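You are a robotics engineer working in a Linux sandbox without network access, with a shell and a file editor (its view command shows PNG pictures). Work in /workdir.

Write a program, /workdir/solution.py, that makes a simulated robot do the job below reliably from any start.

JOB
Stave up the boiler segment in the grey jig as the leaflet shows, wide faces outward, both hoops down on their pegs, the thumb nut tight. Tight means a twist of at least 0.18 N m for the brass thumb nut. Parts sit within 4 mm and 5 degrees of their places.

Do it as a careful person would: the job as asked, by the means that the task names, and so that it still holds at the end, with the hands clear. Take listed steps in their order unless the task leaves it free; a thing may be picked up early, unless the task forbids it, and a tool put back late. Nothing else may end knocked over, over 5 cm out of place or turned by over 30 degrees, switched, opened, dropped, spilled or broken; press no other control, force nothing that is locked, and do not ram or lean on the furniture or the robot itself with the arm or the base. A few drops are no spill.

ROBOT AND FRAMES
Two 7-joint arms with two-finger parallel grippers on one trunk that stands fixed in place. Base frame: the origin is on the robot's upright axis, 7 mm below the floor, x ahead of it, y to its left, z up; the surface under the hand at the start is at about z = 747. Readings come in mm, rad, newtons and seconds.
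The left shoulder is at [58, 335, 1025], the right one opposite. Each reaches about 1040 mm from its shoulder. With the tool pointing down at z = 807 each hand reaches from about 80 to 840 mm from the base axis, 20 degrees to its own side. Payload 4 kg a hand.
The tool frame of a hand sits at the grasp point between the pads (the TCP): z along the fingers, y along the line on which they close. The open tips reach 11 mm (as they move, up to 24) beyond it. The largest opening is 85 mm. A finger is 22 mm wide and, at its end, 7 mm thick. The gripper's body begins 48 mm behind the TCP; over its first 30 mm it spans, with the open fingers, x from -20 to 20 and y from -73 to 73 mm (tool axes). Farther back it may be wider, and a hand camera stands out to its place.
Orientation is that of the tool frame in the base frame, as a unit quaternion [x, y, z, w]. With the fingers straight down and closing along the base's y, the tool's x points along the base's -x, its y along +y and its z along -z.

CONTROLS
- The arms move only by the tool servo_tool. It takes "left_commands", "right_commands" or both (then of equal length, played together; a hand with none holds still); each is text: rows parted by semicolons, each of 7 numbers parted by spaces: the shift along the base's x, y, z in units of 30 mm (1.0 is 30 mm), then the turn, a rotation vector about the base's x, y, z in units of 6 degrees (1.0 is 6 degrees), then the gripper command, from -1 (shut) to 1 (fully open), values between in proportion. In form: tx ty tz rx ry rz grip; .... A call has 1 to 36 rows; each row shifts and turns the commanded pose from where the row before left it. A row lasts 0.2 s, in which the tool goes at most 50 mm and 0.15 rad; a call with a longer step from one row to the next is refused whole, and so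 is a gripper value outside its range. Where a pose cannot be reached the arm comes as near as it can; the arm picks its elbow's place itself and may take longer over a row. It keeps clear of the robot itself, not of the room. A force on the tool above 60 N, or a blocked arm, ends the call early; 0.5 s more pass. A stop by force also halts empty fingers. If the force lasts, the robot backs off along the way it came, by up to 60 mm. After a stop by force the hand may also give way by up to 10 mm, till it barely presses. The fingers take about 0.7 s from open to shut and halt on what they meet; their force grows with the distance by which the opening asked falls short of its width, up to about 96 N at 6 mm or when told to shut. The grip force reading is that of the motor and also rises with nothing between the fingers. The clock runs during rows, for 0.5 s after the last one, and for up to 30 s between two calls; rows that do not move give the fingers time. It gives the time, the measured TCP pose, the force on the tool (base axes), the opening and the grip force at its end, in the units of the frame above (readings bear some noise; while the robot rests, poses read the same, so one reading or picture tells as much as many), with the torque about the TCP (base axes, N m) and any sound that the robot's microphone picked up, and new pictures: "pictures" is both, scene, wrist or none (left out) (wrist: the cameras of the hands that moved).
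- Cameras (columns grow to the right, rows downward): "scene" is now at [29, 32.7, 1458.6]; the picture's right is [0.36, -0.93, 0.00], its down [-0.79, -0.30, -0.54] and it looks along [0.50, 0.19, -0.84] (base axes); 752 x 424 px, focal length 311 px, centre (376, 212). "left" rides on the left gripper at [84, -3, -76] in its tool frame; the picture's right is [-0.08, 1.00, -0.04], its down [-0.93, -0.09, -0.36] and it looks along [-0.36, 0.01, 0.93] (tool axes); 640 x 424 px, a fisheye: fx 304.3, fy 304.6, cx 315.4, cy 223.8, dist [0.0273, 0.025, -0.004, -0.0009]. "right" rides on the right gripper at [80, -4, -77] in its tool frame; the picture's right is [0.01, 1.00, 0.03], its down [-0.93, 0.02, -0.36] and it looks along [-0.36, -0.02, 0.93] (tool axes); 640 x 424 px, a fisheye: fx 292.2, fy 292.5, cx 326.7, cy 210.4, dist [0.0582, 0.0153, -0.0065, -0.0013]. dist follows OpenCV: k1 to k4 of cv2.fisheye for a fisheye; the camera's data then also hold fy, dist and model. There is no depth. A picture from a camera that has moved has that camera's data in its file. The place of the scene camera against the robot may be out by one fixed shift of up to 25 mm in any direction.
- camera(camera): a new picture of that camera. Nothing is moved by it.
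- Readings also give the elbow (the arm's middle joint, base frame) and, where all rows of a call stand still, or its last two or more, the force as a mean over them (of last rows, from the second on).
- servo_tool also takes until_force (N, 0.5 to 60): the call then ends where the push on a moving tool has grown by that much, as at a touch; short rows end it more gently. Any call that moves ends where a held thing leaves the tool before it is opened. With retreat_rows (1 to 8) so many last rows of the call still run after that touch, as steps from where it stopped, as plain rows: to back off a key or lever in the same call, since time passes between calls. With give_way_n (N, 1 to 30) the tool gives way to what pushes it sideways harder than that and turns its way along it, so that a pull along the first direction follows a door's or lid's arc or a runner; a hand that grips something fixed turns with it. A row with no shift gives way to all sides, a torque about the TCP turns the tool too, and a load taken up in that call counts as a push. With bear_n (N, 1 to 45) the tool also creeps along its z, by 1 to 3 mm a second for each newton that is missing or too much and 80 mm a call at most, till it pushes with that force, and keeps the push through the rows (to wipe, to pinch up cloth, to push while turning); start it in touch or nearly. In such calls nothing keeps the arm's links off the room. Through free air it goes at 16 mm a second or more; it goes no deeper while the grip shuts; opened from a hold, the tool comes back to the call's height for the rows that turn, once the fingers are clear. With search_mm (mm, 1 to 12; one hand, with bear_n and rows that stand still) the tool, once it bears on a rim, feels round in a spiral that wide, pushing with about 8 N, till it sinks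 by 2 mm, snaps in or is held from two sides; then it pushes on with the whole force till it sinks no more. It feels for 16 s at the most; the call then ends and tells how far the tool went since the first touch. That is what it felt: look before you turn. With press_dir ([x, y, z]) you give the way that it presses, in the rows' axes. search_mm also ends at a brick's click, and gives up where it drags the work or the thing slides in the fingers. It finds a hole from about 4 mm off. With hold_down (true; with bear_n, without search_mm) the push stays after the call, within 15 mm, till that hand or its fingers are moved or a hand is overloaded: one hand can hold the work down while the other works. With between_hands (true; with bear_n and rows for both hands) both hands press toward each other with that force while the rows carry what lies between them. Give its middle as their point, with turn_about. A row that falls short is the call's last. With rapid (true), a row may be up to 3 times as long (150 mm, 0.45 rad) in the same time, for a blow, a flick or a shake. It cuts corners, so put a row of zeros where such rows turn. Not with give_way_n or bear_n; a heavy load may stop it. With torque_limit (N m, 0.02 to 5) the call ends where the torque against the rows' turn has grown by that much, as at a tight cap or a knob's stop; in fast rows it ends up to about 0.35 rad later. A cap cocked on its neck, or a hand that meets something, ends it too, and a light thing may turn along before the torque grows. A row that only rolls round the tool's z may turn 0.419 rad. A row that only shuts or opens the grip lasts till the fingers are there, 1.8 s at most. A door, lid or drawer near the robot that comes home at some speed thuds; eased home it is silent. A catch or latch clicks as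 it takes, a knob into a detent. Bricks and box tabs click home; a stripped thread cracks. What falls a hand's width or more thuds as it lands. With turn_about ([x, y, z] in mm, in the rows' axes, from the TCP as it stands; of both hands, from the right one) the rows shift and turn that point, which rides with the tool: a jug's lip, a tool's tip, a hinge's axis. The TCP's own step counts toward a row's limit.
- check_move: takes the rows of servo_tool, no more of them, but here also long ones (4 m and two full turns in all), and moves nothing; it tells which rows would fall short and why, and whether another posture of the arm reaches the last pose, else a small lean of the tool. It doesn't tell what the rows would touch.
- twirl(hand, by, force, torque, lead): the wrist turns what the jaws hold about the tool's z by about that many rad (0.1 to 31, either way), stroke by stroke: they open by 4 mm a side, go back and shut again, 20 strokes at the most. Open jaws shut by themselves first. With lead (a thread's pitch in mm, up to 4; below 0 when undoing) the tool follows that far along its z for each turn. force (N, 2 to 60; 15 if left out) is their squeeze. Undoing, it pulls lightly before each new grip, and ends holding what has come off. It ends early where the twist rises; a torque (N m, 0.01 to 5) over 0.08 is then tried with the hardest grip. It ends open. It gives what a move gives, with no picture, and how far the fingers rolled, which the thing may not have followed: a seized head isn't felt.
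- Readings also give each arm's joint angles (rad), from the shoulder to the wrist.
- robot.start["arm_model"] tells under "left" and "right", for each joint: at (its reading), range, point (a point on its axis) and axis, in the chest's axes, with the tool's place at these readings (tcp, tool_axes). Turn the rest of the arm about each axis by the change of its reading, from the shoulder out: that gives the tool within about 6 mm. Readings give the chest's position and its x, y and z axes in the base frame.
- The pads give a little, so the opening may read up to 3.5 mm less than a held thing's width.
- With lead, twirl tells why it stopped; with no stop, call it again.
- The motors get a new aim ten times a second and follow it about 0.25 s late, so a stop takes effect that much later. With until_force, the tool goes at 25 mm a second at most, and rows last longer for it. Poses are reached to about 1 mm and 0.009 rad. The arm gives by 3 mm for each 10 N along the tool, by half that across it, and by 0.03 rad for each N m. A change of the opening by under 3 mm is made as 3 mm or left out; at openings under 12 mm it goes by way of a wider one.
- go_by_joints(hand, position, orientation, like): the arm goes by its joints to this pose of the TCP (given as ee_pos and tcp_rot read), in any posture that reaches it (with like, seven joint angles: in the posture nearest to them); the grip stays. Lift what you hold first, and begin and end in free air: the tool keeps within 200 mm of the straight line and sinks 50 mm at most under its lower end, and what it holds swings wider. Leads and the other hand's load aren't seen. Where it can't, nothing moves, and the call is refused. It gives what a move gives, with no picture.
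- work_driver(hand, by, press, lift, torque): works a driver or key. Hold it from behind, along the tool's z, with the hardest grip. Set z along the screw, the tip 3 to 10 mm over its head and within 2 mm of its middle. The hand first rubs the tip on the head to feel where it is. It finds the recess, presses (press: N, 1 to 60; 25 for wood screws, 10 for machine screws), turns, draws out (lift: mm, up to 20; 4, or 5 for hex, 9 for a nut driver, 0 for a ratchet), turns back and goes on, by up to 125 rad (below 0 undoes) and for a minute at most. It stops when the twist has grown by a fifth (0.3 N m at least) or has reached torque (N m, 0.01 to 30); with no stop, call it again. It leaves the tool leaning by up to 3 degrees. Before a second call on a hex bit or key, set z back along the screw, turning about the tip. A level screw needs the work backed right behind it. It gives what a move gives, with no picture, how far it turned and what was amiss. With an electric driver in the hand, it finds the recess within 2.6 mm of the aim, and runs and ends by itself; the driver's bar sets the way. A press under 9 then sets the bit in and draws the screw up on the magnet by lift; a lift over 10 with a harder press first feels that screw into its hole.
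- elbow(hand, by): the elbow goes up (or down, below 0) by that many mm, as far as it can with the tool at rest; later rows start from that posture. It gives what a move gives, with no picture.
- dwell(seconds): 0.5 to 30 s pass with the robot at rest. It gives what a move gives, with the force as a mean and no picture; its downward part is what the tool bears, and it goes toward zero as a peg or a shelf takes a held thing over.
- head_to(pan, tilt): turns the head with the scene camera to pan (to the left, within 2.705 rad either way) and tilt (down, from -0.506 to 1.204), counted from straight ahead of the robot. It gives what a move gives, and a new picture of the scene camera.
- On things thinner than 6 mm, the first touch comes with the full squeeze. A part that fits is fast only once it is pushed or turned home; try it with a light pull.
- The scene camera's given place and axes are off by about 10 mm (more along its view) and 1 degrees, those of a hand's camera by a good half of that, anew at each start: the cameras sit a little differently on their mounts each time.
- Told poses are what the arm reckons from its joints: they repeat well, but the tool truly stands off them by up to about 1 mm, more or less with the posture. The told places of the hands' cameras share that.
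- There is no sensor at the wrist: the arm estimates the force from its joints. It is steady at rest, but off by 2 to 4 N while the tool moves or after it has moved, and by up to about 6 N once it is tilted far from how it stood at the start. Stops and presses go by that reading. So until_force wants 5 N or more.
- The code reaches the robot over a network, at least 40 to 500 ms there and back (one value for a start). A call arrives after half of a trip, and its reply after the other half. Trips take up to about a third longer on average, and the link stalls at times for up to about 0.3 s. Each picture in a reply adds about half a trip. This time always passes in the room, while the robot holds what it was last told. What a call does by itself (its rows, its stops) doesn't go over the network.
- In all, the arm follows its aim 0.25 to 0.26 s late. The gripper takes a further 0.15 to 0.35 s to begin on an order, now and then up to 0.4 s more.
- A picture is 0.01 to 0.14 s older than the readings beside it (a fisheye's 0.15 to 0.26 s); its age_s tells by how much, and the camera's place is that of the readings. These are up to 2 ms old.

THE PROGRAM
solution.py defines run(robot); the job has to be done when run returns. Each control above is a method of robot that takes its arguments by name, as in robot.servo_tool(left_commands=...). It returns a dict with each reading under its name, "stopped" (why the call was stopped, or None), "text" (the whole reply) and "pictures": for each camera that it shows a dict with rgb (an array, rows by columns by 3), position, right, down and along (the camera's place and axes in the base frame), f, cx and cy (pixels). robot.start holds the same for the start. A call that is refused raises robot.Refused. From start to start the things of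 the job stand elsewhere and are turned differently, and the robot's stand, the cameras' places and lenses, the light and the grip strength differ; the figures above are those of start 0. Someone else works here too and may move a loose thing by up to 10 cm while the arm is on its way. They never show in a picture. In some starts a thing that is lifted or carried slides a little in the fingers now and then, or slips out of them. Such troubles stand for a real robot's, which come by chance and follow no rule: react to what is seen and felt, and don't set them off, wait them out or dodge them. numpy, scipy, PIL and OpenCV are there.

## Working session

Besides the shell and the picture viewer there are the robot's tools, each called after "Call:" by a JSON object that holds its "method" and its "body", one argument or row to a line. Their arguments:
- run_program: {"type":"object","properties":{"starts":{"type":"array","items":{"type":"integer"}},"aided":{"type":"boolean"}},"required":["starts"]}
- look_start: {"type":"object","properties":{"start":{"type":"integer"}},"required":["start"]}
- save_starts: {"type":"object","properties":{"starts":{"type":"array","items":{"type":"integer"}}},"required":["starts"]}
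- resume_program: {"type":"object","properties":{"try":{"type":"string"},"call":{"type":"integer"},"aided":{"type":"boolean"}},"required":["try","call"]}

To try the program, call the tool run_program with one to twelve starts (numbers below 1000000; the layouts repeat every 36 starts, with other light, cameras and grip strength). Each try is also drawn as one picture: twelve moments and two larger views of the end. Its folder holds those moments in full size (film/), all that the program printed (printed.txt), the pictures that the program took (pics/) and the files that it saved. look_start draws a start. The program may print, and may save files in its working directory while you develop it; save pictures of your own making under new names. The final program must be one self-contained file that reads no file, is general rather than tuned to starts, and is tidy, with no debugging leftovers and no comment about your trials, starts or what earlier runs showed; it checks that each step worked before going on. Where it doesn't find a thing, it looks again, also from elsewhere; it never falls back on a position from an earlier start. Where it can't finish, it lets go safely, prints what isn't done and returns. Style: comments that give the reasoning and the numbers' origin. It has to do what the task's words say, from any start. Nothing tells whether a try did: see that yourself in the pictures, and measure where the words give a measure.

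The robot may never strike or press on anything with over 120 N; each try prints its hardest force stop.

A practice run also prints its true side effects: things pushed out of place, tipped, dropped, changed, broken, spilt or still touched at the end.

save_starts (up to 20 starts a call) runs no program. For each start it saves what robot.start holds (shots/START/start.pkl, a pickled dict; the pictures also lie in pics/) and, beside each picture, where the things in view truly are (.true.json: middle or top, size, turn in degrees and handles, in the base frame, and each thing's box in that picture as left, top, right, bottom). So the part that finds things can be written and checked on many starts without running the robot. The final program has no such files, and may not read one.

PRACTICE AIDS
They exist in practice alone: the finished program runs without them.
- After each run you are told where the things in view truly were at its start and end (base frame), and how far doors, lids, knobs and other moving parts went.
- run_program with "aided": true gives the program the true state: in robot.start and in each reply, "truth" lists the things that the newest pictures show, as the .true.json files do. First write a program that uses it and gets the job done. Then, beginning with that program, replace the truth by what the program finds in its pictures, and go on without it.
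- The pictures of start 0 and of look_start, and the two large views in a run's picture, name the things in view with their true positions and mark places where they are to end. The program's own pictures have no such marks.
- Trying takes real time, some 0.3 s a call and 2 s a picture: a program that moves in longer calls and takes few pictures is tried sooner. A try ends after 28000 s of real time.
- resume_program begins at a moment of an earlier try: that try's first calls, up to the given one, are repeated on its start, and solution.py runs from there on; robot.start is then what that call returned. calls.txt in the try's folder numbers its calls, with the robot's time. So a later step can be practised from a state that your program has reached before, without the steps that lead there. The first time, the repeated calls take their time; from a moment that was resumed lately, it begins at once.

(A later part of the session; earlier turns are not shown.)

```bash
cd /workdir; cat src/5_find.py src/6_hand.py
```

```text
    def collides(self, thing, depth=3):
        """Whether a guessed thing would reach into a known one."""
        hull = thing.world(thing.shape.hull)
        return any(min(other.distance(hull).min(), thing.distance(other.world(other.shape.hull)).min()) < -depth
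                   or np.mean(other.distance(hull) < -0.5) > 0.2 for other in self.things if other is not thing)

    def standing(self, shape, space, count):
        """Up to so many new things of a shape that stand upright on the bench, the surest first."""
        yaws = range(0, shape.period, 12) if shape is HOOP else [0]
        guesses = space.search(Thing(shape, np.eye(4), self.size), [turn(Z * yaw) for yaw in yaws], count + 3)
        for guess in guesses:
            views = sorted(space.views, key=lambda view: norm(view.eye - guess.middle) - 1e3 * view.shows(guess.middle)[0])
            # The wax sticks are no part of the kit and have a size of their own.
            freedom = Freedom(guess, (3, 3, 0.2), (0, 0, 6 * bool(shape.period)), size=0.1 * (shape is STICK))
            fit([guess], views[:4], [freedom], self.things)
        found = []
        for guess in sorted(guesses, key=lambda guess: -guess.support):
            if (guess.support > SURE and not self.collides(guess)
                    and all(norm(guess.origin - other.origin) > shape.extent for other in found)):
                found.append(guess)
        return found[:count]

    def survey(self):
        """Finds the jig, calibrates the cameras on it, and then finds the rest of the kit around it."""
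        self.find_jig()
        views = [arm.first_view for arm in self.arms]
        for arm in self.arms:
            for tool in self.calibration_poses(arm):
                self.travel(arm, tool, OPEN)
                views.append(arm.view())
        self.calibrate(views)
        views = [views[2], views[-2]]
        wanted = {FULL_RACK: 2, FORMER: 2, HOOP: 2, SLEEVE: 1, NUT: 1}
        quarters = [(190, 110), (190, -110), (-220, -110), (-170, 110)]
        rim = [(-330, -120), (0, -150), (0, 170), (290, 0), (-180, 0), (180, 0)]
        for places, distance in ((quarters, 290), (rim + quarters, 230)):
            for x, y in places:
                views.append(self.look_at(apply(self.top, (x, y, 0)), distance))
            space = EdgeSpace(views, self.top, (440, 310), 2.5)
            for shape, count in (*wanted.items(), (STICK, 3)):
                self.things += self.standing(shape, space, count - len(self.all(shape)))
            missing = [shape.name for shape, count in wanted.items() if len(self.all(shape)) < count]
            if not missing:
                break
        else:
            raise Failed("not found: " + ", ".join(missing))
        for rack in self.all(FULL_RACK):
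            rack.shape = RACK
            self.things += [Thing(STAVE, rack.pose @ shift(slot * self.size), self.size) for slot in SLOTS]

    def confirm(self, thing, view):
        """Corrects a resting thing's pose from one close view; False if it is not about there."""
        if thing.shape is STAVE:
            guesses = [thing.at(thing.pose @ turn(X * lean)) for lean in (0, -2, 2)]
            for guess in guesses:
                fit([guess], [view], [Freedom(guess, (0.8, 0.8, 0.3), (2, 0.2, 1.5), guess.pose)], self.besides(thing))
        else:
            space = EdgeSpace([view], shift(thing.origin), thing.shape.extent * self.size + 8, 1)
            guesses = [thing.at(thing.pose), *space.search(thing, [frame(thing.pose[:3, :3])], 1)]
            for guess in guesses:
                freedom = Freedom(guess, (2, 2, 0.3), (0, 0, 3 * bool(thing.shape.period)))
                fit([guess], [view], [freedom], self.besides(thing))
        best = max(guesses, key=lambda guess: guess.support)
        thing.support = best.support
        if best.support > LIKELY:
            thing.pose = best.pose
        return best.support > LIKELY

    def besides(self, thing):
        return [other for other in self.things if other is not thing]

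    def search_for(self, thing, place):
        """Looks for a thing that was moved or has fallen, around a place and from several sides."""
        self.things = self.besides(thing)
        place = np.r_[place[:2], self.level]
        views = []
        for _ in range(4):
            views.append(self.look_at(place, 260, views))
        if thing.shape is STAVE:
            if all(self.confirm(thing, view) for view in views[:2]):
                self.things.append(thing)
                return
        else:
            for found in self.standing(thing.shape, EdgeSpace(views, shift(place), 240, 2.5), 1):
                thing.pose = found.pose
                self.things.append(thing)
                return
        raise Failed(f"a {thing.shape.name} is lost")


# ----------------------------------------------------------------------------------------------
# Handling
# ----------------------------------------------------------------------------------------------

class Grip:
    """A way to hold a thing: the tool's pose in the thing's frame, and the width between the pads.

    `tips` is the pose of the middle between the fingertips, `spare` the opening beyond the width."""

    def __init__(self, tips, width, spare, cost=0.0):
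        self.pose = tips @ shift(-Z * fingertip(width))
        self.width, self.opening, self.cost = width, min(width + spare, OPEN), cost


def tilted_tips(x, floor, tilt):
    """Fingertips that close along y with their lower corner at the height `floor`, either way round.

    A tilt takes the wrist toward x, which lengthens the arm's reach by 5 mm a degree."""
    place = shift((x, 0, floor + PAD * abs(np.sin(np.radians(tilt)))))
    return [place @ pointing(yaw, Y * tilt) for yaw in (0, 180)]


def round_grips(width, floor, tilts):
    """Grips across a cylinder; when tilted, the pads' low corner is kept near the line of contact."""
    return [Grip(turn(Z * yaw) @ tips, width, 16, (tilt / 40) ** 2) for yaw in range(0, 360, 30) for tilt in tilts
            for tips in tilted_tips(-min(6, tilt / 5), floor, tilt)[:1 + (tilt != 0)]]


def face_grips(size, last=False):
    """Grips on the top of a stave's faces.

    A pad is wider than the inner face, so it is kept off the x side, where the neighbour already
    stands. The last stave has neighbours on both sides and is held in the middle, by less of its top."""
    grips = []
    for tilt in (0, -6, 6, -12, 12) if last else range(-40, 41, 8):
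        cosine, sine = np.cos(np.radians(tilt)), np.sin(np.radians(tilt))
        depth = 10 if last else 16
        sides = -depth * sine + np.array([-PAD, PAD]) * cosine
        low, high = min(sides[0], -PAD / cosine), max(sides[1], PAD / cosine)
        aside = -(low + high) / 2 if last else 8.5 * size - high
        floor = STAVE.height * size - depth * cosine - PAD * abs(sine)
        grips += [Grip(tips, 4.76 * size, 16, (tilt / 25) ** 2) for tips in tilted_tips(aside - depth * sine, floor, tilt)]
    return grips


def lug_grips(size, tilts=(0, 10, 20, 30, 40)):
    """Grips across either lug of a hoop, 2.5 mm clear of its wall and with the wrist outward."""
    return [Grip(turn(Z * yaw) @ tips, 14.4 * size, 16, (tilt / 40) ** 2) for yaw in (0, 180) for tilt in tilts
            for tips in tilted_tips(50.4 * size + PAD + 2.5 - tilt / (15 if tilt > 0 else 4), 1.5, tilt)]


def wall_grips(size):
    """Grips on a hoop's wall, good only for moving it about the bench."""
    return [Grip(turn(Z * yaw) @ shift(Y * 47.3 * size) @ tips, 6.2 * size, 16, 0.5 + (tilt / 40) ** 2)
            for yaw in (-30, 0, 30, 150, 180, 210) for tilt in (-45, -30, 0, 30, 45)
            for tips in tilted_tips(-tilt / 6, 1.5, tilt)]


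def upright(pose):
    return frame((turn(swing(pose[:3, 2], Z)) @ pose)[:3, :3], pose[:3, 3])


class Plan:
    """Which arm takes a thing, by which grip, to which pose."""

    def __init__(self, cost, arm, grip, goal):
        self.cost, self.arm, self.grip, self.goal = cost, arm, grip, goal


class Hands(Bench):
    """Picks things up, and brings them to where they can be taken in the way a step needs."""

    def awkwardness(self, arm, tools, opening, rise, thing, pads):
        """The cost of tool poses that the hand must also be able to leave straight up by `rise`."""
        costs = arm.strain(tools) + arm.strain(shift(Z * rise) @ tools)
        fingers = finger_balls(opening)
        links = np.vstack([fingers[fingers[:, 3] > 5], BODY_BALLS])
        open_ = np.isfinite(costs)
        tools = tools[open_]
        lowest = (tools[:, 2, :3] @ links[:, :3].T - links[:, 3]).min(1) + tools[:, 2, 3]
        room = self.clearance(tools, np.vstack([fingers, BODY_BALLS]) if pads else links, [thing])
        costs[open_] += 2 * ramp(room, 10, 0.5) + ramp(lowest - self.level, 12, 4) + self.trespass(tools, opening) / 8
        return costs

    def plan(self, thing, grips, goals, rise, pose=None):
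        """The easiest way to take a thing from its pose to one of the goals; its cost may be infinite."""
        holds, goals = np.array([grip.pose for grip in grips]), np.array(goals)
        opening = max(grip.opening for grip in grips)
        picks = (thing.pose if pose is None else pose) @ holds
        best = Plan(np.inf, None, None, None)
        for arm in self.arms:
            first = self.awkwardness(arm, picks, opening, 40, thing, True) + [grip.cost for grip in grips]
            usable = np.flatnonzero(np.isfinite(first))
            if len(usable):
                places = goals[:, None] @ holds[usable]
                second = self.awkwardness(arm, places.reshape(-1, 4, 4), opening - 6, rise, thing, False)
                rolling = np.abs(arm.posture(places)[3] - arm.posture(picks[usable])[3]) / 400
                costs = first[usable] + second.reshape(len(goals), -1) + rolling + 0.4 * (arm is not self.active)
                goal, grip = np.unravel_index(costs.argmin(), costs.shape)
                if costs.min() < best.cost:
                    best = Plan(costs.min(), arm, grips[usable[grip]], goals[goal])
        return best

    def moving_grips(self, thing):
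        """Every grip that will do for moving a thing about the bench."""
        size, shape = self.size, thing.shape
        if shape is STAVE:
            return face_grips(size)
        if shape is HOOP:
            return lug_grips(size, range(-30, 51, 10)) + wall_grips(size)
        floor = {FORMER: DISC_TOP * size + 1.7, SLEEVE: SLEEVE.height * size - 20, NUT: 2}[shape]
        return round_grips(2 * shape.solids[-1].radius * size, floor, (0, 15, 30, 45))

    def free_spots(self, thing):
        """Places on the bench, in front of the jig and racks or behind them, with room for the thing."""
        spots = apply(self.top, [(x, y, 0) for y in (-135, 125) for x in range(-200, 201, 50)])
        room = np.min([other.distance(spots + 5 * Z) for other in self.besides(thing)], axis=0)
        return spots[room > 30 + 0.7 * norm(thing.shape.hull[:, :2]).max()]

    def plan_relay(self, thing, grips, goals, rise):
        """A move to a place and pose on the bench from which the wanted move can be made."""
        step = 30 if thing.shape.period else 360
        stops = [shift(spot) @ turn(Z * yaw) for spot in self.free_spots(thing) for yaw in range(0, 360, step)]
        onward = [self.plan(thing, grips, goals, rise, stop).cost for stop in stops]
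        best = Plan(np.inf, None, None, None)
        for index in np.argsort(onward):
            if onward[index] >= best.cost - 0.5:
                break
            turns = [stops[index] @ turn(Z * yaw) for yaw in range(0, step, 30)]
            plan = self.plan(thing, self.moving_grips(thing), turns, 30)
            plan.cost += onward[index]
            best = min(best, plan, key=lambda option: option.cost)
        if best.arm is None:
            raise Failed(f"no hand can take a {thing.shape.name} where it lies")
        return best

    def pick(self, thing, plan):
        """Looks at the thing once more from just above, grips it and lifts it clear."""
        arm, grip = plan.arm, plan.grip

        def grasp():
            # A stave may lean in its slot; the pads right it about its foot.
            return (upright(thing.pose) if angle(thing.axis, Z) < 6 else thing.pose) @ grip.pose

        planned = grasp()
        self.travel(arm, shift(40 * Z) @ planned, grip.opening)
        if not self.confirm(thing, arm.view()):
            raise Lost(thing.middle)
        arm.go(shift(30 * Z) @ grasp(), 12)
        if not arm.go(grasp(), 5, until_force=9) and arm.tool[2, 3] > grasp()[2, 3] + 3:
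            arm.go(shift(40 * Z) @ planned, 20)
            raise Lost(thing.middle)
        arm.grip(SHUT)
        if abs(arm.width - grip.width) > 3:
            arm.grip(grip.opening)
            arm.go(shift(40 * Z) @ planned, 20)
            raise Lost(thing.middle)
        arm.load, arm.held, arm.held_width = thing, inverse(grip.pose), arm.width
        self.things = self.besides(thing)
        if not arm.nudge(20 * Z, 10):
            raise Failed(f"a {thing.shape.name} is stuck")

    def measure_load(self, arm):
        """Measures the held thing against the jig in one picture, so that the arm's own error drops out."""
        view = arm.view()
        told = view.pose
        fit([self.jig], [view], [Freedom(view.drift, 0.6, 0.06)], [*self.things, arm.load.at(arm.tool @ arm.held)],
            (3, 2, 1.5))
        tool = view.pose @ inverse(told) @ arm.tool
        pads = tool @ shift(Z * (fingertip(arm.width) - 7))
        load = arm.load
        load.pose = tool @ arm.held
        fit([load], [view], [Freedom(load, (1, 0.4, 1), (0.2, 0.7, 0.2 * bool(load.shape.period)), pads)], self.things)
        arm.held = inverse(arm.tool) @ load.pose

    def release(self, arm, spare=10, rise=45):
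        """Opens a little and rises; the thing is taken to stay as it was held."""
        thing, arm.load = arm.load, None
        thing.pose = arm.tool @ arm.held
        self.things.append(thing)
        arm.grip(arm.width + spare)
        arm.nudge(rise * Z, 12, rest=1)

    def set_down(self, plan):
        arm = plan.arm
        self.travel(arm, shift(20 * Z) @ plan.goal @ inverse(arm.held))
        self.measure_load(arm)
        arm.carry(shift(6 * Z) @ plan.goal, 8)
        arm.carry(shift(-3 * Z) @ plan.goal, 1.5, until_force=6)
        self.release(arm, 14)

    def bring(self, thing, grips, goals, rise, put):
        """Takes a thing by one of the grips and has `put` fit it at one of the goals.

        If no hand can do that at once, it is first set down elsewhere. If it is lost on the way, it is
        looked for and taken anew."""
        for _ in range(10):
            try:
                plan = self.plan(thing, grips, goals, rise)
                if plan.arm:
                    self.pick(thing, plan)
                    self.travel(plan.arm, shift(rise * Z) @ plan.goal @ plan.grip.pose)
                    self.measure_load(plan.arm)
                    put(plan.arm, plan.goal, rise)
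                    return
                plan = self.plan_relay(thing, grips, goals, rise)
                self.pick(thing, plan)
                self.set_down(plan)
            except Lost as loss:
                self.search_for(thing, loss.place)
        raise Failed(f"a {thing.shape.name} could not be brought to its place")
```

```bash
cd /workdir; cat src/7_job.py src/9_run.py; cat dev/hooks.py dev/build.py dev/off.py dev/ed.py; ls dev runs
```

```text
# ----------------------------------------------------------------------------------------------
# The job
# ----------------------------------------------------------------------------------------------

# Where the staves go, as bearings in the jig. The leaflet has the left six first, then the right six.
# In this order each has one neighbour, and the ring is closed at the front, which is easiest to reach.
SEATS = [240, 210, 180, 150, 120, 90, 60, 30, 0, -30, -60, -90]
# A stave's middle when its wide face is against the ring.
STAVE_CIRCLE = 41.2


class Job(Hands):
    """The steps of the leaflet."""

    def in_jig(self, height, yaw=0):
        return self.jig.pose @ shift(Z * height * self.size) @ turn(Z * yaw)

    def seat(self, way):
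        return self.in_jig(0, way + 90) @ shift(-Y * STAVE_CIRCLE * self.size)

    def loose(self, shape):
        return [thing for thing in self.all(shape) if thing not in self.fitted]

    def add(self, things, grips, goals, rise, put):
        """Fits the one of these things that is easiest to bring."""
        thing = min(things, key=lambda thing: self.plan(thing, grips, goals, rise).cost)
        self.bring(thing, grips, goals, rise, put)
        self.fitted.append(thing)

    def lower(self, arm, goal, force=10):
        """Lowers the load toward just under the goal until it bears; returns how far it stays above."""
        arm.carry(shift(-3 * Z) @ goal, 4, until_force=force)
        return arm.carried[2, 3] - goal[2, 3]

    def feel_in(self, arm, force, width):
        arm.follow([], rest=3, bear_n=force, search_mm=width, press_dir=[0, 0, -1])

    def slide_on(self, arm, goal, rise, mouth):
        """Lowers a ring-like load over the post or the staves, whose top is `mouth` above the goal."""
        thing = arm.load
        arm.carry(shift(Z * (rise - 3)) @ goal, 5)
        arm.carry(shift(Z * (mouth + 3)) @ goal, 5, until_force=8)
        for _ in range(3):
            if self.lower(arm, goal) < 2.5:
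                break
            self.feel_in(arm, 10, 3)
        self.release(arm, 12, max(45, STUD_TOP * self.size + self.jig.origin[2] - arm.tool[2, 3]))
        self.confirm(thing, arm.view())

    def add_to_post(self, shape, height, floor, tilts):
        grips = round_grips(2 * shape.solids[-1].radius * self.size, floor, tilts)
        goals = [self.in_jig(height, yaw) for yaw in range(0, 360, 30)]
        self.add(self.loose(shape), grips, goals, (STUD_TOP - height) * self.size + 12,
                 lambda arm, goal, rise: self.slide_on(arm, goal, rise, (POST_TOP - height) * self.size))

    def add_lower_former(self):
        # With the hand upright, the stud would meet the palm before the former is down.
        self.add_to_post(FORMER, 0, DISC_TOP * self.size + 1.7, (30, 36, 42))

    def add_sleeve(self):
        self.add_to_post(SLEEVE, FORMER.height, SLEEVE.height * self.size - 18, (0, 15, 30, 40))

    def add_upper_former(self):
        self.add_to_post(FORMER, FORMER.height + SLEEVE.height, DISC_TOP * self.size + 1.7, (0, 15, 30, 40))

    def put_stave(self, arm, seat, rise):
        """Brings a stave in from outside like a keystone, then feels its foot into the groove."""
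        stave = arm.load
        count = len(self.all(STAVE)) - len(self.loose(STAVE))
        aside = 0 if count == len(SEATS) - 1 else -3

        def by(along, inward, up):
            return seat @ shift((along, inward, up))

        ring, disc = RING_TOP * self.size, DISC_TOP * self.size
        arm.carry(by(aside, -5, rise - 4), 8)
        arm.carry(by(aside, -5, ring + 14), 16)
        arm.carry(by(aside, -5, ring + 7), 4, until_force=8)
        arm.carry(by(0, 1.3, ring + 5), 3)
        arm.carry(by(0, 1.3, disc + 1.2), 2, until_force=8)
        arm.carry(by(0, -0.3, disc + 0.8), 2)
        self.lower(arm, by(0, -0.3, 0), 14)
        self.release(arm, 8)
        self.confirm(stave, arm.view())

    def add_staves(self):
        rise = STAVE.height * self.size + 14
        for index, way in enumerate(SEATS):
            # Staves are shared out over all the open seats, so that no far stave is left for a far seat.
            staves = self.loose(STAVE)
            costs = [[min(self.plan(stave, face_grips(self.size, later == SEATS[-1]), [self.seat(later)], rise).cost, 12)
                      for stave in staves] for later in SEATS[index:]]
            stave = staves[linear_sum_assignment(costs)[1][0]]
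            self.add([stave], face_grips(self.size, way == SEATS[-1]), [self.seat(way)], rise, self.put_stave)

    def add_hoop(self, peg, yaw):
        goals = [self.in_jig(peg, yaw), self.in_jig(peg, yaw + 180)]
        self.add(self.loose(HOOP), lug_grips(self.size), goals, (STAVE.height - peg) * self.size + 18,
                 lambda arm, goal, rise: self.slide_on(arm, goal, rise, (STAVE.height - peg) * self.size))

    def put_nut(self, arm, goal, rise):
        arm.carry(shift(Z * 4) @ goal, 4)
        arm.carry(shift(-Z * 8) @ goal, 2, until_force=7)
        arm.view()
        self.feel_in(arm, 8, 3)
        arm.view()
        for _ in range(4):
            self.link.call("twirl", hand=arm.side, by=31, force=20, torque=0.27, lead=1.25)
            arm.view()

    def add_nut(self):
        grips = round_grips(31 * self.size, 4, (0,))
        self.add(self.loose(NUT), grips, [self.in_jig(STUD_TOP, yaw) for yaw in range(0, 360, 30)], 15, self.put_nut)


def run(robot):
    job = Job(robot)
    steps = [("finding the kit", job.survey), ("the lower former", job.add_lower_former),
             ("the sleeve", job.add_sleeve), ("the staves", job.add_staves),
             ("the upper former", job.add_upper_former),
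             ("the hoop on the short pegs", lambda: job.add_hoop(SHORT_PEG, 90)),
             ("the hoop on the tall pegs", lambda: job.add_hoop(TALL_PEG, 0)), ("the thumb nut", job.add_nut)]
    for name, step in steps:
        step()
# ---- development hooks ----
import time as _time, traceback as _tb, pickle as _pk, sys as _sys
np.set_printoptions(suppress=True, precision=2, linewidth=220)
def log(*a):
    with open('log.txt', 'a') as f: print(*a, file=f)
_KNOWN = ('time_s', 'left_', 'right_', 'chest', 'head pan', 'left joints allow', 'right joints allow')
_call0 = Link.call; _N = [0]; _META = {}
def _call(self, control, **k):
    _N[0] += 1
    r = _call0(self, control, **k)
    side = k.get('hand') or k.get('camera') or ('left' if 'left_commands' in k else 'right')
    ex = [l.replace('the force on the tool changed by as much as was asked', 'touch').split('; the commanded pose now lies')[0] for l in r['text'].split('\n') if l and not l.startswith(_KNOWN)]
    names = [f.name for f in _tb.extract_stack()[:-1] if f.name not in ('follow', 'go', 'nudge', 'call', 'wrapped', 'move')][-2:]
    q = self.reply
    if side in ('left', 'right'):
        _META[_N[0]] = {key: q[key] for key in q if key.startswith(side)}
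        log('#%d' % _N[0], q['time_s'], side[0], control[:5], '/'.join(names), q[side + '_ee_pos'], 'F', q[side + '_contact_force'], 'w', q[side + '_gripper_width'], q[side + '_finger_force'], 'j', np.round(q[side + '_joint angles'], 1).tolist(), *([] if control == 'camera' else ex))
    return r
Link.call = _call
_run0 = run
def run(robot):
    t = _time.process_time()
    try: _run0(robot)
    except Exception: log(_tb.format_exc()); print(_tb.format_exc()[-300:])
    _pk.dump(_META, open('meta.pkl', 'wb')); log('cpu', _time.process_time() - t)
def _rel(a, b):
    d = inverse(a) @ b
    return np.r_[d[:3, 3], turn_between(np.eye(4), d)].round(1).tolist()
def _wrap(cls, name, after=None, before=None):
    f = getattr(cls, name)
    def wrapped(*a, **k):
        pre = before(*a, **k) if before else None
        r = f(*a, **k)
        if after: after(pre, r, *a, **k)
        return r
    setattr(cls, name, wrapped)
_J = []
def _state(s):
    _STATES[_N[0]] = dict(things=[(t.shape.name, t.pose.copy(), t.size, t in s.fitted) for t in s.things], mounts=[a.mount.pose.copy() for a in s.arms], loads=[(a.load.shape.name, a.held.copy()) if a.load else None for a in s.arms], aims=[(a.aim.copy(), a.opening) for a in s.arms])
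    _pk.dump(_STATES, open('states.pkl', 'wb'))
_STATES = {}
_wrap(Bench, 'survey', lambda p, r, s: (_state(s), log('SURVEY size', round(s.size, 3), s.jig.origin, [(t.shape.name[:4], round(float(t.support), 2), *apply(inverse(s.top), t.origin)[:2].round().tolist()) for t in s.things if t.shape is not STAVE])))
_wrap(Bench, 'confirm', lambda p, r, s, t, v: log('  confirm', t.shape.name, round(t.support, 2), _rel(p, t.pose)), lambda s, t, v: (_state(s), t.pose.copy())[1])
_wrap(Hands, 'measure_load', lambda p, r, s, a: log('  inhand', a.load.shape.name, round(s.jig.support, 2), round(a.load.support, 2), _rel(p, a.held)), lambda s, a: (_state(s), a.held.copy())[1])
_wrap(Hands, 'pick', None, lambda s, t, p: log('PICK', t.shape.name, p.arm.side, round(p.cost, 2), 'tilt', round(angle(-Z, (t.pose @ p.grip.pose)[:3, 2])), 'at', apply(inverse(s.top), t.middle).round(), 'to', apply(inverse(s.top), p.goal[:3, 3]).round()))
_wrap(Arm, 'carry', lambda p, r, a, pose, *x, **k: log('     off', _rel(pose, a.carried)))
_wrap(Bench, 'search_for', lambda p, r, s, t, pl: log('FOUND', round(t.support, 2), apply(inverse(s.top), t.middle).round(1), 'axes z', t.pose[2, :3].round(2)), lambda s, t, pl: (_state(s), log('LOST', t.shape.name, apply(inverse(s.top), pl).round())))
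import glob,sys
src=''.join(open(f).read() for f in sorted(glob.glob('/workdir/src/[0-9]*.py'))).rstrip()+'\n'
open('/workdir/dev/sol.py','w').write(src)
for f in sys.argv[1:]:
    if f!='final': src+='\n\n'+open('/workdir/dev/'+f+'.py').read()
if sys.argv[1:]: open('/workdir/solution.py','w').write(src)
from sol import *
from mock import Mock
import glob,json,pickle,re,time,sys
from mont import mont
np.set_printoptions(suppress=True,precision=2,linewidth=220)
def pics(run,b):
    meta=pickle.load(open(f'/workdir/runs/{run}/meta.pkl','rb')); out={}
    cs=iter([int(l.split()[0][1:]) for l in open(f'/workdir/runs/{run}/log.txt') if l[0]=='#' and ' camer ' in l])
    for f in sorted(glob.glob(f'/workdir/runs/{run}/pics/*.png')):
        n,h=re.search(r'(\d+)_(\w+)\.png',f.split('/')[-1]).groups(); n=int(n)
        if n==0 or h=='scene': continue
        n=next(cs)
        def mk(f=f,n=n,h=h):
            p=json.load(open(f[:-4]+'.json')); p['rgb']=cv2.imread(f)[...,::-1]; m=meta[n]
            return View(p,b.arms[h=='right'].mount,frame(Rotation.from_quat(m[h+'_tcp_rot']).as_matrix(),m[h+'_ee_pos']),m[h+'_gripper_width'])
        out[n]=mk; mk.file=f
    return out
def draw(v,things,others=(),size=500,pad=12):
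    ms=[v.match(t,[*things,*others],1.5) for t in things]; P=np.vstack([m[0] for m in ms]); e=np.concatenate([m[2] for m in ms]); w=np.concatenate([m[3] for m in ms])
    uv=v.project(P if len(P) else things[0].middle[None]); c=(uv.min(0)+uv.max(0))/2; h=(uv.max(0)-uv.min(0)).max()/2+pad; k=size/2/h
    M=np.array([[k,0,size/2-k*c[0]],[0,k,size/2-k*c[1]]]); im=cv2.warpAffine(v.rgb[...,::-1].copy(),M,(size,size),flags=cv2.INTER_CUBIC)
    for p,ee,ww in zip(uv@M[:,:2].T+M[:,2],e,w): cv2.circle(im,tuple(np.round(p).astype(int).tolist()),1,(255,0,0) if ww<.3 else (0,255,0) if abs(ee)<.8 else (0,0,255),-1)
    return im
def bench(run):
    k=int(run.split('start')[1]); b=Bench(Mock(k)); b.find_jig(); P=pics(run,b); ns=sorted(P)
    vs=[P[n]() for n in ns[:14]]; b.calibrate([a.first_view for a in b.arms]+vs[:10]); return b,vs
import glob
def rep(a,b,n=1):
    hits=[f for f in sorted(glob.glob('/workdir/src/*.py')) if a in open(f).read()]
    tot=sum(open(f).read().count(a) for f in hits)
    assert tot==n,(tot,a[:80])
    for f in hits:
        s=open(f).read(); open(f,'w').write(s.replace(a,b))
def repdef(name,new):
    """replace a def (method or function) by name"""
    import re
    hits=[(f,m) for f in sorted(glob.glob('/workdir/src/*.py')) for m in re.finditer(r'^( *)def '+name+r'\(',open(f).read(),re.M)]
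    assert len(hits)==1,(name,len(hits))
    f,m=hits[0]; s=open(f).read(); ind=len(m.group(1)); L=s[m.start():].split('\n'); k=1
    while k<len(L) and (not L[k].strip() or len(L[k])-len(L[k].lstrip())>ind): k+=1
    if new.strip():
        while not L[k-1].strip(): k-=1
    open(f,'w').write(s[:m.start()]+(new.strip('\n')+'\n' if new.strip() else '')+'\n'.join(L[k:]))
dev:
build.py
cal3.npy
cal3b.npy
calib_sift.py
ed.py
ef.py
exp.py
hooks.py
ins.py
lib.py
m_all.py
m_jig.py
mock.py
mont.py
mv.py
off.py
ortho.py
sol.py
t_cal.py
t_dim.py
t_jig.py
t_parts.py
t_plan.py

runs:
003_start3
004_start3
005_start3
006_start3
007_start3
008_start3
009_start28
009_start7
010_start18
010_start25
010_start28
010_start33
010_start7
010_start8
011_start0
011_start21
011_start28
012_start21
```

```bash
cd /workdir; ls runs/011_start21 runs/011_start21/film; cut -c1-200 runs/011_start21/log.txt | sed -n '45,110p'; cat dev/mock.py dev/lib.py dev/ins.py
```

```text
runs/011_start21:
calls.txt
film
film.png
log.txt
meta.pkl
pics
printed.txt
solution.py
states.pkl

runs/011_start21/film:
00_0s.png
01_28s.png
02_70s.png
03_97s.png
04_128s.png
05_161s.png
06_215s.png
07_270s.png
08_335s.png
09_418s.png
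10_565s.png
11_826s.png
#41 80.7 l servo slide_on/carry [440.1, -2.9, 917.0] F [-1.1, -1.4, -0.2] w 27.9 95.7 j [0.5, 0.9, -0.3, 0.9, -0.1, 1.7, -0.6]
     off [-0.1, -0.2, 0.2, -0.1, 0.1, -0.3]
#42 82.3 l servo slide_on/carry [440.2, -3.1, 893.1] F [0.8, -0.6, -1.0] w 27.9 95.8 j [0.5, 1.0, -0.3, 1.0, -0.1, 1.7, -0.6]
     off [0.1, -0.3, -0.1, -0.1, 0.1, -0.3]
#43 88.1 l servo lower/carry [440.6, -3.0, 794.6] F [-0.5, -0.7, 5.3] w 27.9 95.6 j [0.5, 1.1, -0.3, 1.0, -0.0, 1.5, -0.5]
     off [0.2, -0.2, 3.6, -0.5, 0.3, -0.2]
#44 89.7 l servo release/grip [440.6, -3.1, 794.6] F [-0.2, -1.7, 0.5] w 39.7 0.0 j [0.5, 1.1, -0.3, 1.0, -0.0, 1.5, -0.5]
#45 91.9 l servo slide_on/release [440.3, -2.8, 867.3] F [-0.6, -1.7, -0.6] w 39.7 0.0 j [0.5, 1.0, -0.3, 1.0, -0.0, 1.6, -0.6]
#46 91.9 l camer slide_on/view [440.3, -2.8, 867.3] F [-0.6, -1.7, -0.6] w 39.7 0.0 j [0.5, 1.0, -0.3, 1.0, -0.0, 1.6, -0.6]
  confirm former 0.9 [-1.0, 0.1, -0.1, 0.0, 0.0, 0.0]
PICK sleeve left 0.03 tilt 0 at [ 111. -101.   25.] to [ 0.  0. 37.]
#47 97.2 l servo pick/travel [323.9, -105.4, 839.6] F [-0.8, 0.2, -0.6] w 39.7 0.1 j [0.6, 0.8, -0.7, 1.6, 0.6, 1.0, 0.7]
#48 97.2 l camer pick/view [323.9, -105.4, 839.6] F [-0.8, 0.2, -0.6] w 39.7 0.1 j [0.6, 0.8, -0.7, 1.6, 0.6, 1.0, 0.7]
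  confirm sleeve 0.87 [0.3, 0.6, -0.1, 0.0, 0.0, 0.0]
#49 98.3 l servo bring/pick [324.7, -105.9, 829.6] F [0.3, -1.0, -0.4] w 39.7 0.1 j [0.6, 0.8, -0.7, 1.6, 0.6, 1.0, 0.7]
#50 100.3 l servo bring/pick [325.0, -105.7, 799.6] F [-0.2, -1.1, 1.3] w 39.7 0.1 j [0.6, 0.9, -0.6, 1.6, 0.6, 0.9, 0.7]
#51 101.7 l servo pick/grip [325.1, -105.7, 799.8] F [-0.3, -1.3, 1.6] w 23.9 95.3 j [0.6, 0.9, -0.6, 1.6, 0.6, 0.9, 0.7]
#52 102.9 l servo bring/pick [325.1, -105.3, 819.6] F [-0.4, 0.2, -0.5] w 23.9 95.4 j [0.6, 0.8, -0.7, 1.6, 0.6, 0.9, 0.7]
#53 105.7 l servo bring/travel [435.5, -2.4, 938.6] F [0.5, -1.5, 1.1] w 23.9 95.6 j [0.3, 0.6, -0.6, 1.5, 0.4, 1.2, 0.6]
#54 105.7 l camer measure_load/view [435.5, -2.4, 938.6] F [0.5, -1.5, 1.1] w 23.9 95.6 j [0.3, 0.6, -0.6, 1.5, 0.4, 1.2, 0.6]
  inhand sleeve 0.81 0.69 [-0.8, 0.3, -1.7, 0.4, 0.6, 0.0]
#55 106.7 l servo slide_on/carry [435.2, -3.3, 936.7] F [0.5, 0.0, -0.5] w 23.9 96.1 j [0.3, 0.6, -0.6, 1.5, 0.4, 1.2, 0.6]
     off [0.6, 0.0, 0.9, -0.1, -0.1, -0.1]
#56 108.3 l servo slide_on/carry [434.7, -2.9, 913.3] F [0.6, -1.4, 0.5] w 23.9 95.8 j [0.3, 0.7, -0.6, 1.5, 0.4, 1.1, 0.6]
     off [-0.1, -0.3, 1.1, -0.1, 0.1, -0.1]
#57 112.9 l servo lower/carry [434.8, -2.6, 837.3] F [-1.6, 0.0, 6.6] w 23.9 96.1 j [0.4, 0.8, -0.6, 1.6, 0.5, 0.9, 0.6]
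     off [-0.3, 0.1, 3.0, -0.0, -0.0, -0.1]
#58 114.5 l servo release/grip [434.7, -2.4, 837.2] F [-1.5, -0.6, 2.2] w 36.3 0.0 j [0.4, 0.8, -0.6, 1.6, 0.5, 0.9, 0.6]
#59 116.1 l servo slide_on/release [435.0, -2.8, 880.7] F [-1.0, -0.6, -1.4] w 36.3 0.0 j [0.4, 0.7, -0.6, 1.6, 0.4, 1.0, 0.6]
#60 116.1 l camer slide_on/view [435.0, -2.8, 880.7] F [-1.0, -0.6, -1.4] w 36.3 0.0 j [0.4, 0.7, -0.6, 1.6, 0.4, 1.0, 0.6]
  confirm sleeve 0.82 [0.5, -0.3, -0.0, 0.0, 0.0, 0.0]
PICK stave left 1.13 tilt 24 at [178.  11.  47.] to [-20. -35.  12.]
#61 119.7 l servo pick/travel [430.9, -169.9, 880.6] F [1.0, -0.2, 1.1] w 20.4 0.0 j [0.4, 0.8, -0.7, 1.4, 0.3, 0.7, 0.6]
#62 119.7 l camer pick/view [430.9, -169.9, 880.6] F [1.0, -0.2, 1.1] w 20.4 0.0 j [0.4, 0.8, -0.7, 1.4, 0.3, 0.7, 0.6]
  confirm stave 0.87 [0.5, 0.1, -0.0, 0.0, 0.0, -0.4]
#63 120.7 l servo bring/pick [431.2, -169.9, 871.2] F [-0.1, -0.6, 0.7] w 20.4 0.1 j [0.4, 0.9, -0.7, 1.4, 0.3, 0.7, 0.6]
#64 122.7 l servo bring/pick [431.0, -170.3, 840.8] F [-0.3, 0.9, 1.2] w 20.4 0.1 j [0.4, 0.9, -0.7, 1.5, 0.3, 0.6, 0.6]
#65 124.1 l servo pick/grip [431.3, -170.1, 840.7] F [0.5, 0.7, 1.7] w 4.8 92.0 j [0.4, 0.9, -0.7, 1.5, 0.3, 0.6, 0.6]
#66 125.3 l servo bring/pick [431.7, -169.8, 861.3] F [-1.0, 0.1, 1.1] w 4.8 91.9 j [0.4, 0.9, -0.7, 1.5, 0.3, 0.7, 0.6]
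#67 127.9 l servo bring/travel [408.0, 30.0, 949.6] F [-1.2, -2.1, 0.0] w 4.8 92.6 j [-0.2, 0.7, -1.1, 1.6, 0.3, 1.1, 1.3]
#68 127.9 l camer measure_load/view [408.0, 30.0, 949.6] F [-1.2, -2.1, 0.0] w 4.8 92.6 j [-0.2, 0.7, -1.1, 1.6, 0.3, 1.1, 1.3]
  inhand stave 0.81 0.93 [-0.2, 0.1, 0.1, -0.0, 0.1, 0.0]
#69 128.9 l servo put_stave/carry [405.0, 34.8, 946.1] F [-0.1, -1.9, -0.4] w 4.8 91.9 j [-0.2, 0.7, -1.1, 1.6, 0.3, 1.1, 1.3]
     off [0.3, 0.2, 1.1, 0.0, -0.0, -0.1]
#70 130.5 l servo put_stave/carry [404.8, 34.9, 878.8] F [-1.0, -1.1, 1.7] w 4.8 91.7 j [-0.2, 0.8, -1.0, 1.7, 0.3, 0.9, 1.3]
     off [0.3, -0.2, 0.6, -0.1, 0.0, -0.1]
#71 131.5 l servo put_stave/carry [405.4, 34.8, 872.3] F [0.3, -1.3, -1.1] w 4.8 92.3 j [-0.2, 0.8, -1.0, 1.7, 0.3, 0.9, 1.3]
     off [0.0, 0.4, 1.1, -0.1, 0.0, -0.1]
#72 132.7 l servo put_stave/carry [408.5, 28.7, 869.9] F [-3.0, -1.0, -0.6] w 4.8 91.8 j [-0.1, 0.9, -1.0, 1.7, 0.3, 0.9, 1.3]
     off [0.2, 0.1, 0.7, -0.1, 0.0, -0.1]
#73 134.1 l servo put_stave/carry [408.7, 29.3, 862.2] F [-0.8, -0.1, -1.2] w 4.8 92.1 j [-0.1, 0.9, -1.0, 1.7, 0.3, 0.9, 1.3]
     off [-0.4, -0.1, 0.8, -0.1, 0.0, -0.1]
#74 134.9 l servo put_stave/carry [407.6, 29.4, 862.1] F [0.2, -1.1, -0.7] w 4.8 92.4 j [-0.1, 0.9, -1.0, 1.7, 0.3, 0.9, 1.3]
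     off [0.1, 0.8, 1.1, 0.1, 0.1, -0.1]
#75 136.3 l servo lower/carry [407.7, 29.2, 849.8] F [-1.0, -1.8, 7.2] w 4.8 91.9 j [-0.1, 0.9, -1.0, 1.7, 0.4, 0.8, 1.3]
     off [0.0, 0.7, 4.1, -0.1, 0.2, -0.3]
#76 138.4 l servo release/grip [407.6, 29.3, 849.8] F [-0.9, -2.5, -0.2] w 12.8 0.1 j [-0.1, 0.9, -1.0, 1.7, 0.4, 0.8, 1.3]
#77 140.0 l servo put_stave/release [406.9, 29.9, 891.4] F [0.2, -0.1, -0.1] w 12.8 0.0 j [-0.2, 0.8, -1.0, 1.7, 0.3, 0.9, 1.3]
#78 140.0 l camer put_stave/view [406.9, 29.9, 891.4] F [0.2, -0.1, -0.1] w 12.8 0.0 j [-0.2, 0.8, -1.0, 1.7, 0.3, 0.9, 1.3]
  confirm stave 1.0 [0.4, -0.6, -0.0, 0.2, 0.1, 0.4]
PICK stave left 1.16 tilt 24 at [212.  11.  47.] to [-35. -20.  12.]
#79 143.8 l servo pick/travel [428.2, -203.4, 881.1] F [0.1, -1.2, 0.9] w 20.8 0.0 j [0.5, 0.9, -0.7, 1.4, 0.3, 0.7, 0.6]
#80 143.8 l camer pick/view [428.2, -203.4, 881.1] F [0.1, -1.2, 0.9] w 20.8 0.0 j [0.5, 0.9, -0.7, 1.4, 0.3, 0.7, 0.6]
  confirm stave 0.87 [0.4, 0.7, -0.0, -0.0, 0.0, -0.8]
#81 144.8 l servo bring/pick [429.5, -204.0, 870.8] F [-1.4, -1.4, -1.2] w 20.8 0.0 j [0.5, 0.9, -0.7, 1.4, 0.3, 0.7, 0.6]
#82 146.8 l servo bring/pick [428.9, -203.9, 841.0] F [0.3, -0.9, 1.1] w 20.8 0.0 j [0.5, 0.9, -0.6, 1.4, 0.3, 0.7, 0.6]
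from sol import *
import pickle
np.set_printoptions(suppress=True,precision=2,linewidth=200)
class Mock:
    class Refused(Exception): pass
    def __init__(s,k):
        s.start=pickle.load(open(f'/workdir/shots/{k}/start.pkl','rb')); s.r=dict(s.start); s.rows=0; s.trace=[]
    def servo_tool(s,**k):
        for h in ('left','right'):
            if h+'_commands' in k:
                for row in k[h+'_commands'].split(';'):
                    v=np.array(row.split(),float); assert abs(v[6])<=1 and norm(v[:3])*30<=50 and np.radians(norm(v[3:6])*6)<=.15
                    s.r[h+'_ee_pos']=np.array(s.r[h+'_ee_pos'])+v[:3]*30
                    s.r[h+'_tcp_rot']=(Rotation.from_rotvec(v[3:6]*6,degrees=True)*Rotation.from_quat(s.r[h+'_tcp_rot'])).as_quat()
                    s.r[h+'_gripper_width']=(v[6]+1)*42.5; s.rows+=1
                    s.trace.append((h,frame(Rotation.from_quat(s.r[h+'_tcp_rot']).as_matrix(),s.r[h+'_ee_pos'])))
        return dict(s.r)
    def camera(s,camera): return dict(s.r)
if __name__=='__main__':
    for k in range(0,36,1):
        m=Mock(k)
        try: run(m)
        except Failed as e: print(k,e)
        print(k,m.rows,end='; ')
import numpy as np, cv2, pickle, json, glob
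from scipy.spatial.transform import Rotation as Rot
class Cam:
    def __init__(s,p):
        s.p=np.array(p['position'],float); R=np.array([p['right'],p['down'],p['along']],float)
        u,_,vt=np.linalg.svd(R); s.R=u@vt
        s.fx=p['f']; s.fy=p.get('fy',p['f']); s.cx=p['cx']; s.cy=p['cy']
        s.k=np.array(p['dist']) if p.get('model')=='fisheye' else None
        s.rgb=p.get('rgb')
    def proj(s,P):
        P=np.asarray(P,float); q=(P-s.p)@s.R.T
        if s.k is None:
            return np.stack([s.cx+s.fx*q[...,0]/q[...,2],s.cy+s.fy*q[...,1]/q[...,2]],-1)
        r=np.hypot(q[...,0],q[...,1])+1e-12; t=np.arctan2(r,q[...,2]); t2=t*t
        d=t*(1+t2*(s.k[0]+t2*(s.k[1]+t2*(s.k[2]+t2*s.k[3]))))/r
        return np.stack([s.cx+s.fx*d*q[...,0],s.cy+s.fy*d*q[...,1]],-1)
    def ray(s,uv):
        uv=np.asarray(uv,float); x=(uv[...,0]-s.cx)/s.fx; y=(uv[...,1]-s.cy)/s.fy
        if s.k is None: q=np.stack([x,y,np.ones_like(x)],-1)
        else:
            d=np.hypot(x,y)+1e-12; t=d.copy()
            for _ in range(12):
                t2=t*t; t=t-(t*(1+t2*(s.k[0]+t2*(s.k[1]+t2*(s.k[2]+t2*s.k[3]))))-d)/(1+t2*(3*s.k[0]+t2*(5*s.k[1]+t2*(7*s.k[2]+t2*9*s.k[3]))))
            q=np.stack([np.sin(t)*x/d,np.sin(t)*y/d,np.cos(t)],-1)
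        q=q/np.linalg.norm(q,axis=-1,keepdims=True)
        return q@s.R
    def atz(s,uv,z):
        d=s.ray(uv); return s.p+d*((z-s.p[2])/d[...,2])[...,None]
def loadcam(png):
    p=json.load(open(png[:-4]+'.json')); p['rgb']=cv2.imread(png)[...,::-1].copy(); return Cam(p)
def tri(cams,uvs):
    A=np.zeros((3,3));b=np.zeros(3)
    for c,uv in zip(cams,uvs):
        d=c.ray(uv); M=np.eye(3)-np.outer(d,d); A+=M; b+=M@c.p
    return np.linalg.solve(A,b)
def truth(s):
    th={}
    for f in glob.glob(f'/workdir/shots/{s}/pics/*.true.json'):
        for t in json.load(open(f))['things']:
            th[(t['name'],tuple(t['centre']))]=t
    return list(th.values())
import sys,re,glob
for f in sorted(glob.glob(f'/workdir/runs/{sys.argv[1]}*/log.txt')):
    print(f.split('/')[-2]); L=open(f).read().split('\n'); row=[]
    for i,l in enumerate(L):
        if l.startswith('PICK'): head=l.split()[2][0]+l.split()[5]; row=[]
        if l.startswith('#') and 'put_stave' in l or 'lower/carry' in l:
            if L[i+1].startswith('     off'):
                o=eval(L[i+1][8:]); F=eval(re.search(r'F (\[.*?\])',l).group(1))
                row.append('%g,%g,%g'%tuple(o[:3])+' f%.0f/%.0f'%((F[0]**2+F[1]**2)**.5,F[2])+'!'*('stopped' in l))
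        if l.startswith('#') and 'put_stave/view' in l: print(l.split()[0],head,' | '.join(row[2:]))
```

View /workdir/start0/pics/000_scene.png

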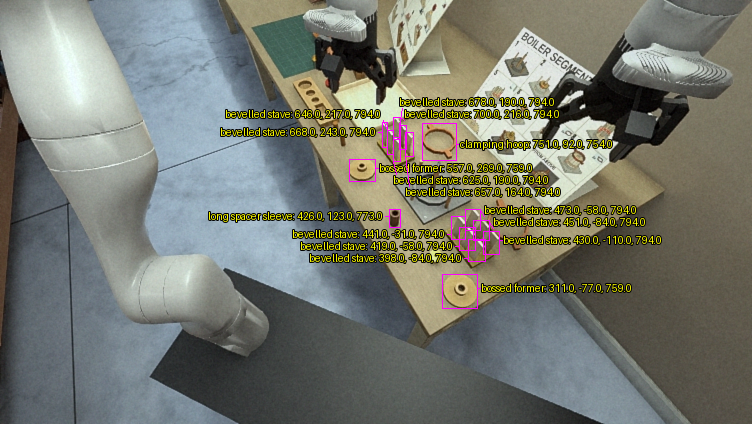

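```bash
cd /workdir; grep -n "twirl\|feel_in" runs/011_start21/log.txt | cut -c1-420; tail -5 runs/011_start21/calls.txt | cut -c1-300; cat runs/011_start21/printed.txt | head -30; python3 - <<'E'
import json
d=json.load(open('/workdir/shots/0/pics/000_scene.true.json'))
print(json.dumps(d)[:1500])
E
```

```text
462:#302 480.8 l servo slide_on/feel_in [367.7, 3.6, 811.4] F [1.0, 2.2, 9.7] w 15.1 95.7 j [0.4, 0.8, -0.9, 2.0, 1.3, 0.9, 1.1] the left tool went since the first touch: [-2.7, -0.4, -51.4]
465:#304 492.3 l servo slide_on/feel_in [367.4, 5.8, 810.7] F [-0.6, -0.1, -0.1] w 15.1 95.8 j [0.4, 0.8, -0.9, 2.0, 1.3, 0.9, 1.1] the left tool went since the first touch: [-0.4, 2.0, -0.5] stopped in row 3 (left hand): it sank and bears again, or is held from two sides; the commanded pose is now the measured one
489:#320 533.5 l servo slide_on/feel_in [442.8, 64.4, 837.3] F [-6.5, 4.9, 9.7] w 15.1 96.1 j [-0.1, 0.8, -0.9, 1.8, 0.6, 0.7, 0.6] the left tool went since the first touch: [0.7, -0.5, 0.0]
492:#322 547.3 l servo slide_on/feel_in [435.0, 65.6, 837.4] F [5.1, -5.2, 3.8] w 15.1 96.0 j [-0.1, 0.7, -0.8, 1.9, 0.6, 0.6, 0.6] the left tool went since the first touch: [-8.4, 1.3, -0.1]
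495:#324 564.9 l servo slide_on/feel_in [438.3, 65.2, 837.2] F [-2.4, 2.2, 9.0] w 15.1 95.5 j [-0.1, 0.7, -0.8, 1.9, 0.5, 0.7, 0.6] the left tool went since the first touch: [3.2, -0.4, 0.1]
516:#339 588.9 l servo put_nut/feel_in [431.7, -4.1, 891.3] F [1.0, 0.1, 2.1] w 31.5 96.0 j [0.1, 0.9, -1.1, 1.5, 0.7, 1.2, 1.4] the left tool went since the first touch: [0.9, -2.3, -6.6] stopped in row 3 (left hand): it sank and bears again, or is held from two sides; the commanded pose is now the measured one
518:#341 656.9 l twirl bring/put_nut [435.1, -2.8, 887.6] F [-0.1, -0.3, -0.4] w 47.2 0.1 j [0.1, 0.9, -1.1, 1.5, 0.8, 1.2, 2.9] fingers rolled: 14.137 strokes: 6
520:#343 722.1 l twirl bring/put_nut [434.4, -2.4, 885.4] F [1.3, -0.7, -0.4] w 47.2 0.0 j [0.1, 0.9, -1.1, 1.5, 0.8, 1.2, 2.9] fingers rolled: 12.566 strokes: 5
522:#345 786.7 l twirl bring/put_nut [434.6, -3.0, 883.2] F [1.3, 0.4, 0.0] w 47.2 0.0 j [0.1, 0.9, -1.1, 1.5, 0.8, 1.2, 2.9] fingers rolled: 12.566 strokes: 5
524:#347 825.9 l twirl bring/put_nut [435.7, -1.6, 882.7] F [-0.2, -0.5, -0.3] w 47.2 0.1 j [0.4, 0.7, -0.4, 1.5, 0.3, 1.0, 0.8] fingers rolled: 3.368 strokes: 4 stopped: the twist at the wrist rose to the torque asked for
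344 722.2 s camera
345 786.7 s twirl
346 786.8 s camera
347 825.9 s twirl
348 826.0 s camera
{"time_s": 0.0, "things": [{"name": "bossed former", "centre": [557.0, 269.0, 759.0], "size": [77.0, 77.0, 25.0], "yaw": -69.0, "tilt": 0, "foot_top_z": [747.0, 772.0], "box": [349, 159, 375, 181]}, {"name": "bossed former", "centre": [311.0, -77.0, 759.0], "size": [77.0, 77.0, 25.0], "yaw": 123.0, "tilt": 0, "foot_top_z": [747.0, 772.0], "box": [442, 274, 477, 308]}, {"name": "long spacer sleeve", "centre": [426.0, 123.0, 773.0], "size": [25.0, 25.0, 51.0], "yaw": 45.0, "tilt": 0, "foot_top_z": [747.0, 798.0], "box": [389, 209, 400, 227]}, {"name": "bevelled stave", "centre": [668.0, 243.0, 794.0], "size": [23.0, 5.0, 87.0], "yaw": -130.0, "tilt": 0, "foot_top_z": [751.0, 838.0], "box": [382, 122, 387, 147]}, {"name": "bevelled stave", "centre": [646.0, 217.0, 794.0], "size": [23.0, 5.0, 87.0], "yaw": -130.0, "tilt": 0, "foot_top_z": [751.0, 838.0], "box": [387, 130, 393, 154]}, {"name": "bevelled stave", "centre": [625.0, 190.0, 794.0], "size": [23.0, 5.0, 87.0], "yaw": -130.0, "tilt": 0, "foot_top_z": [751.0, 838.0], "box": [393, 137, 400, 161]}, {"name": "bevelled stave", "centre": [700.0, 216.0, 794.0], "size": [23.0, 5.0, 87.0], "yaw": -130.0, "tilt": 0, "foot_top_z": [751.0, 838.0], "box": [393, 117, 400, 139]}, {"name": "bevelled stave", "centre": [678.0, 190.0, 794.0], "size": [23.0, 5.0, 87.0], "yaw": -130.0, "tilt": 0, "foot_top_z": [751.0, 838.0], "box": [399, 125, 406, 149]}, {"name": "bevelled stave", "centre": [657.0, 164.0, 794.0], "size": [23.0, 5.0, 87.0], "
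```

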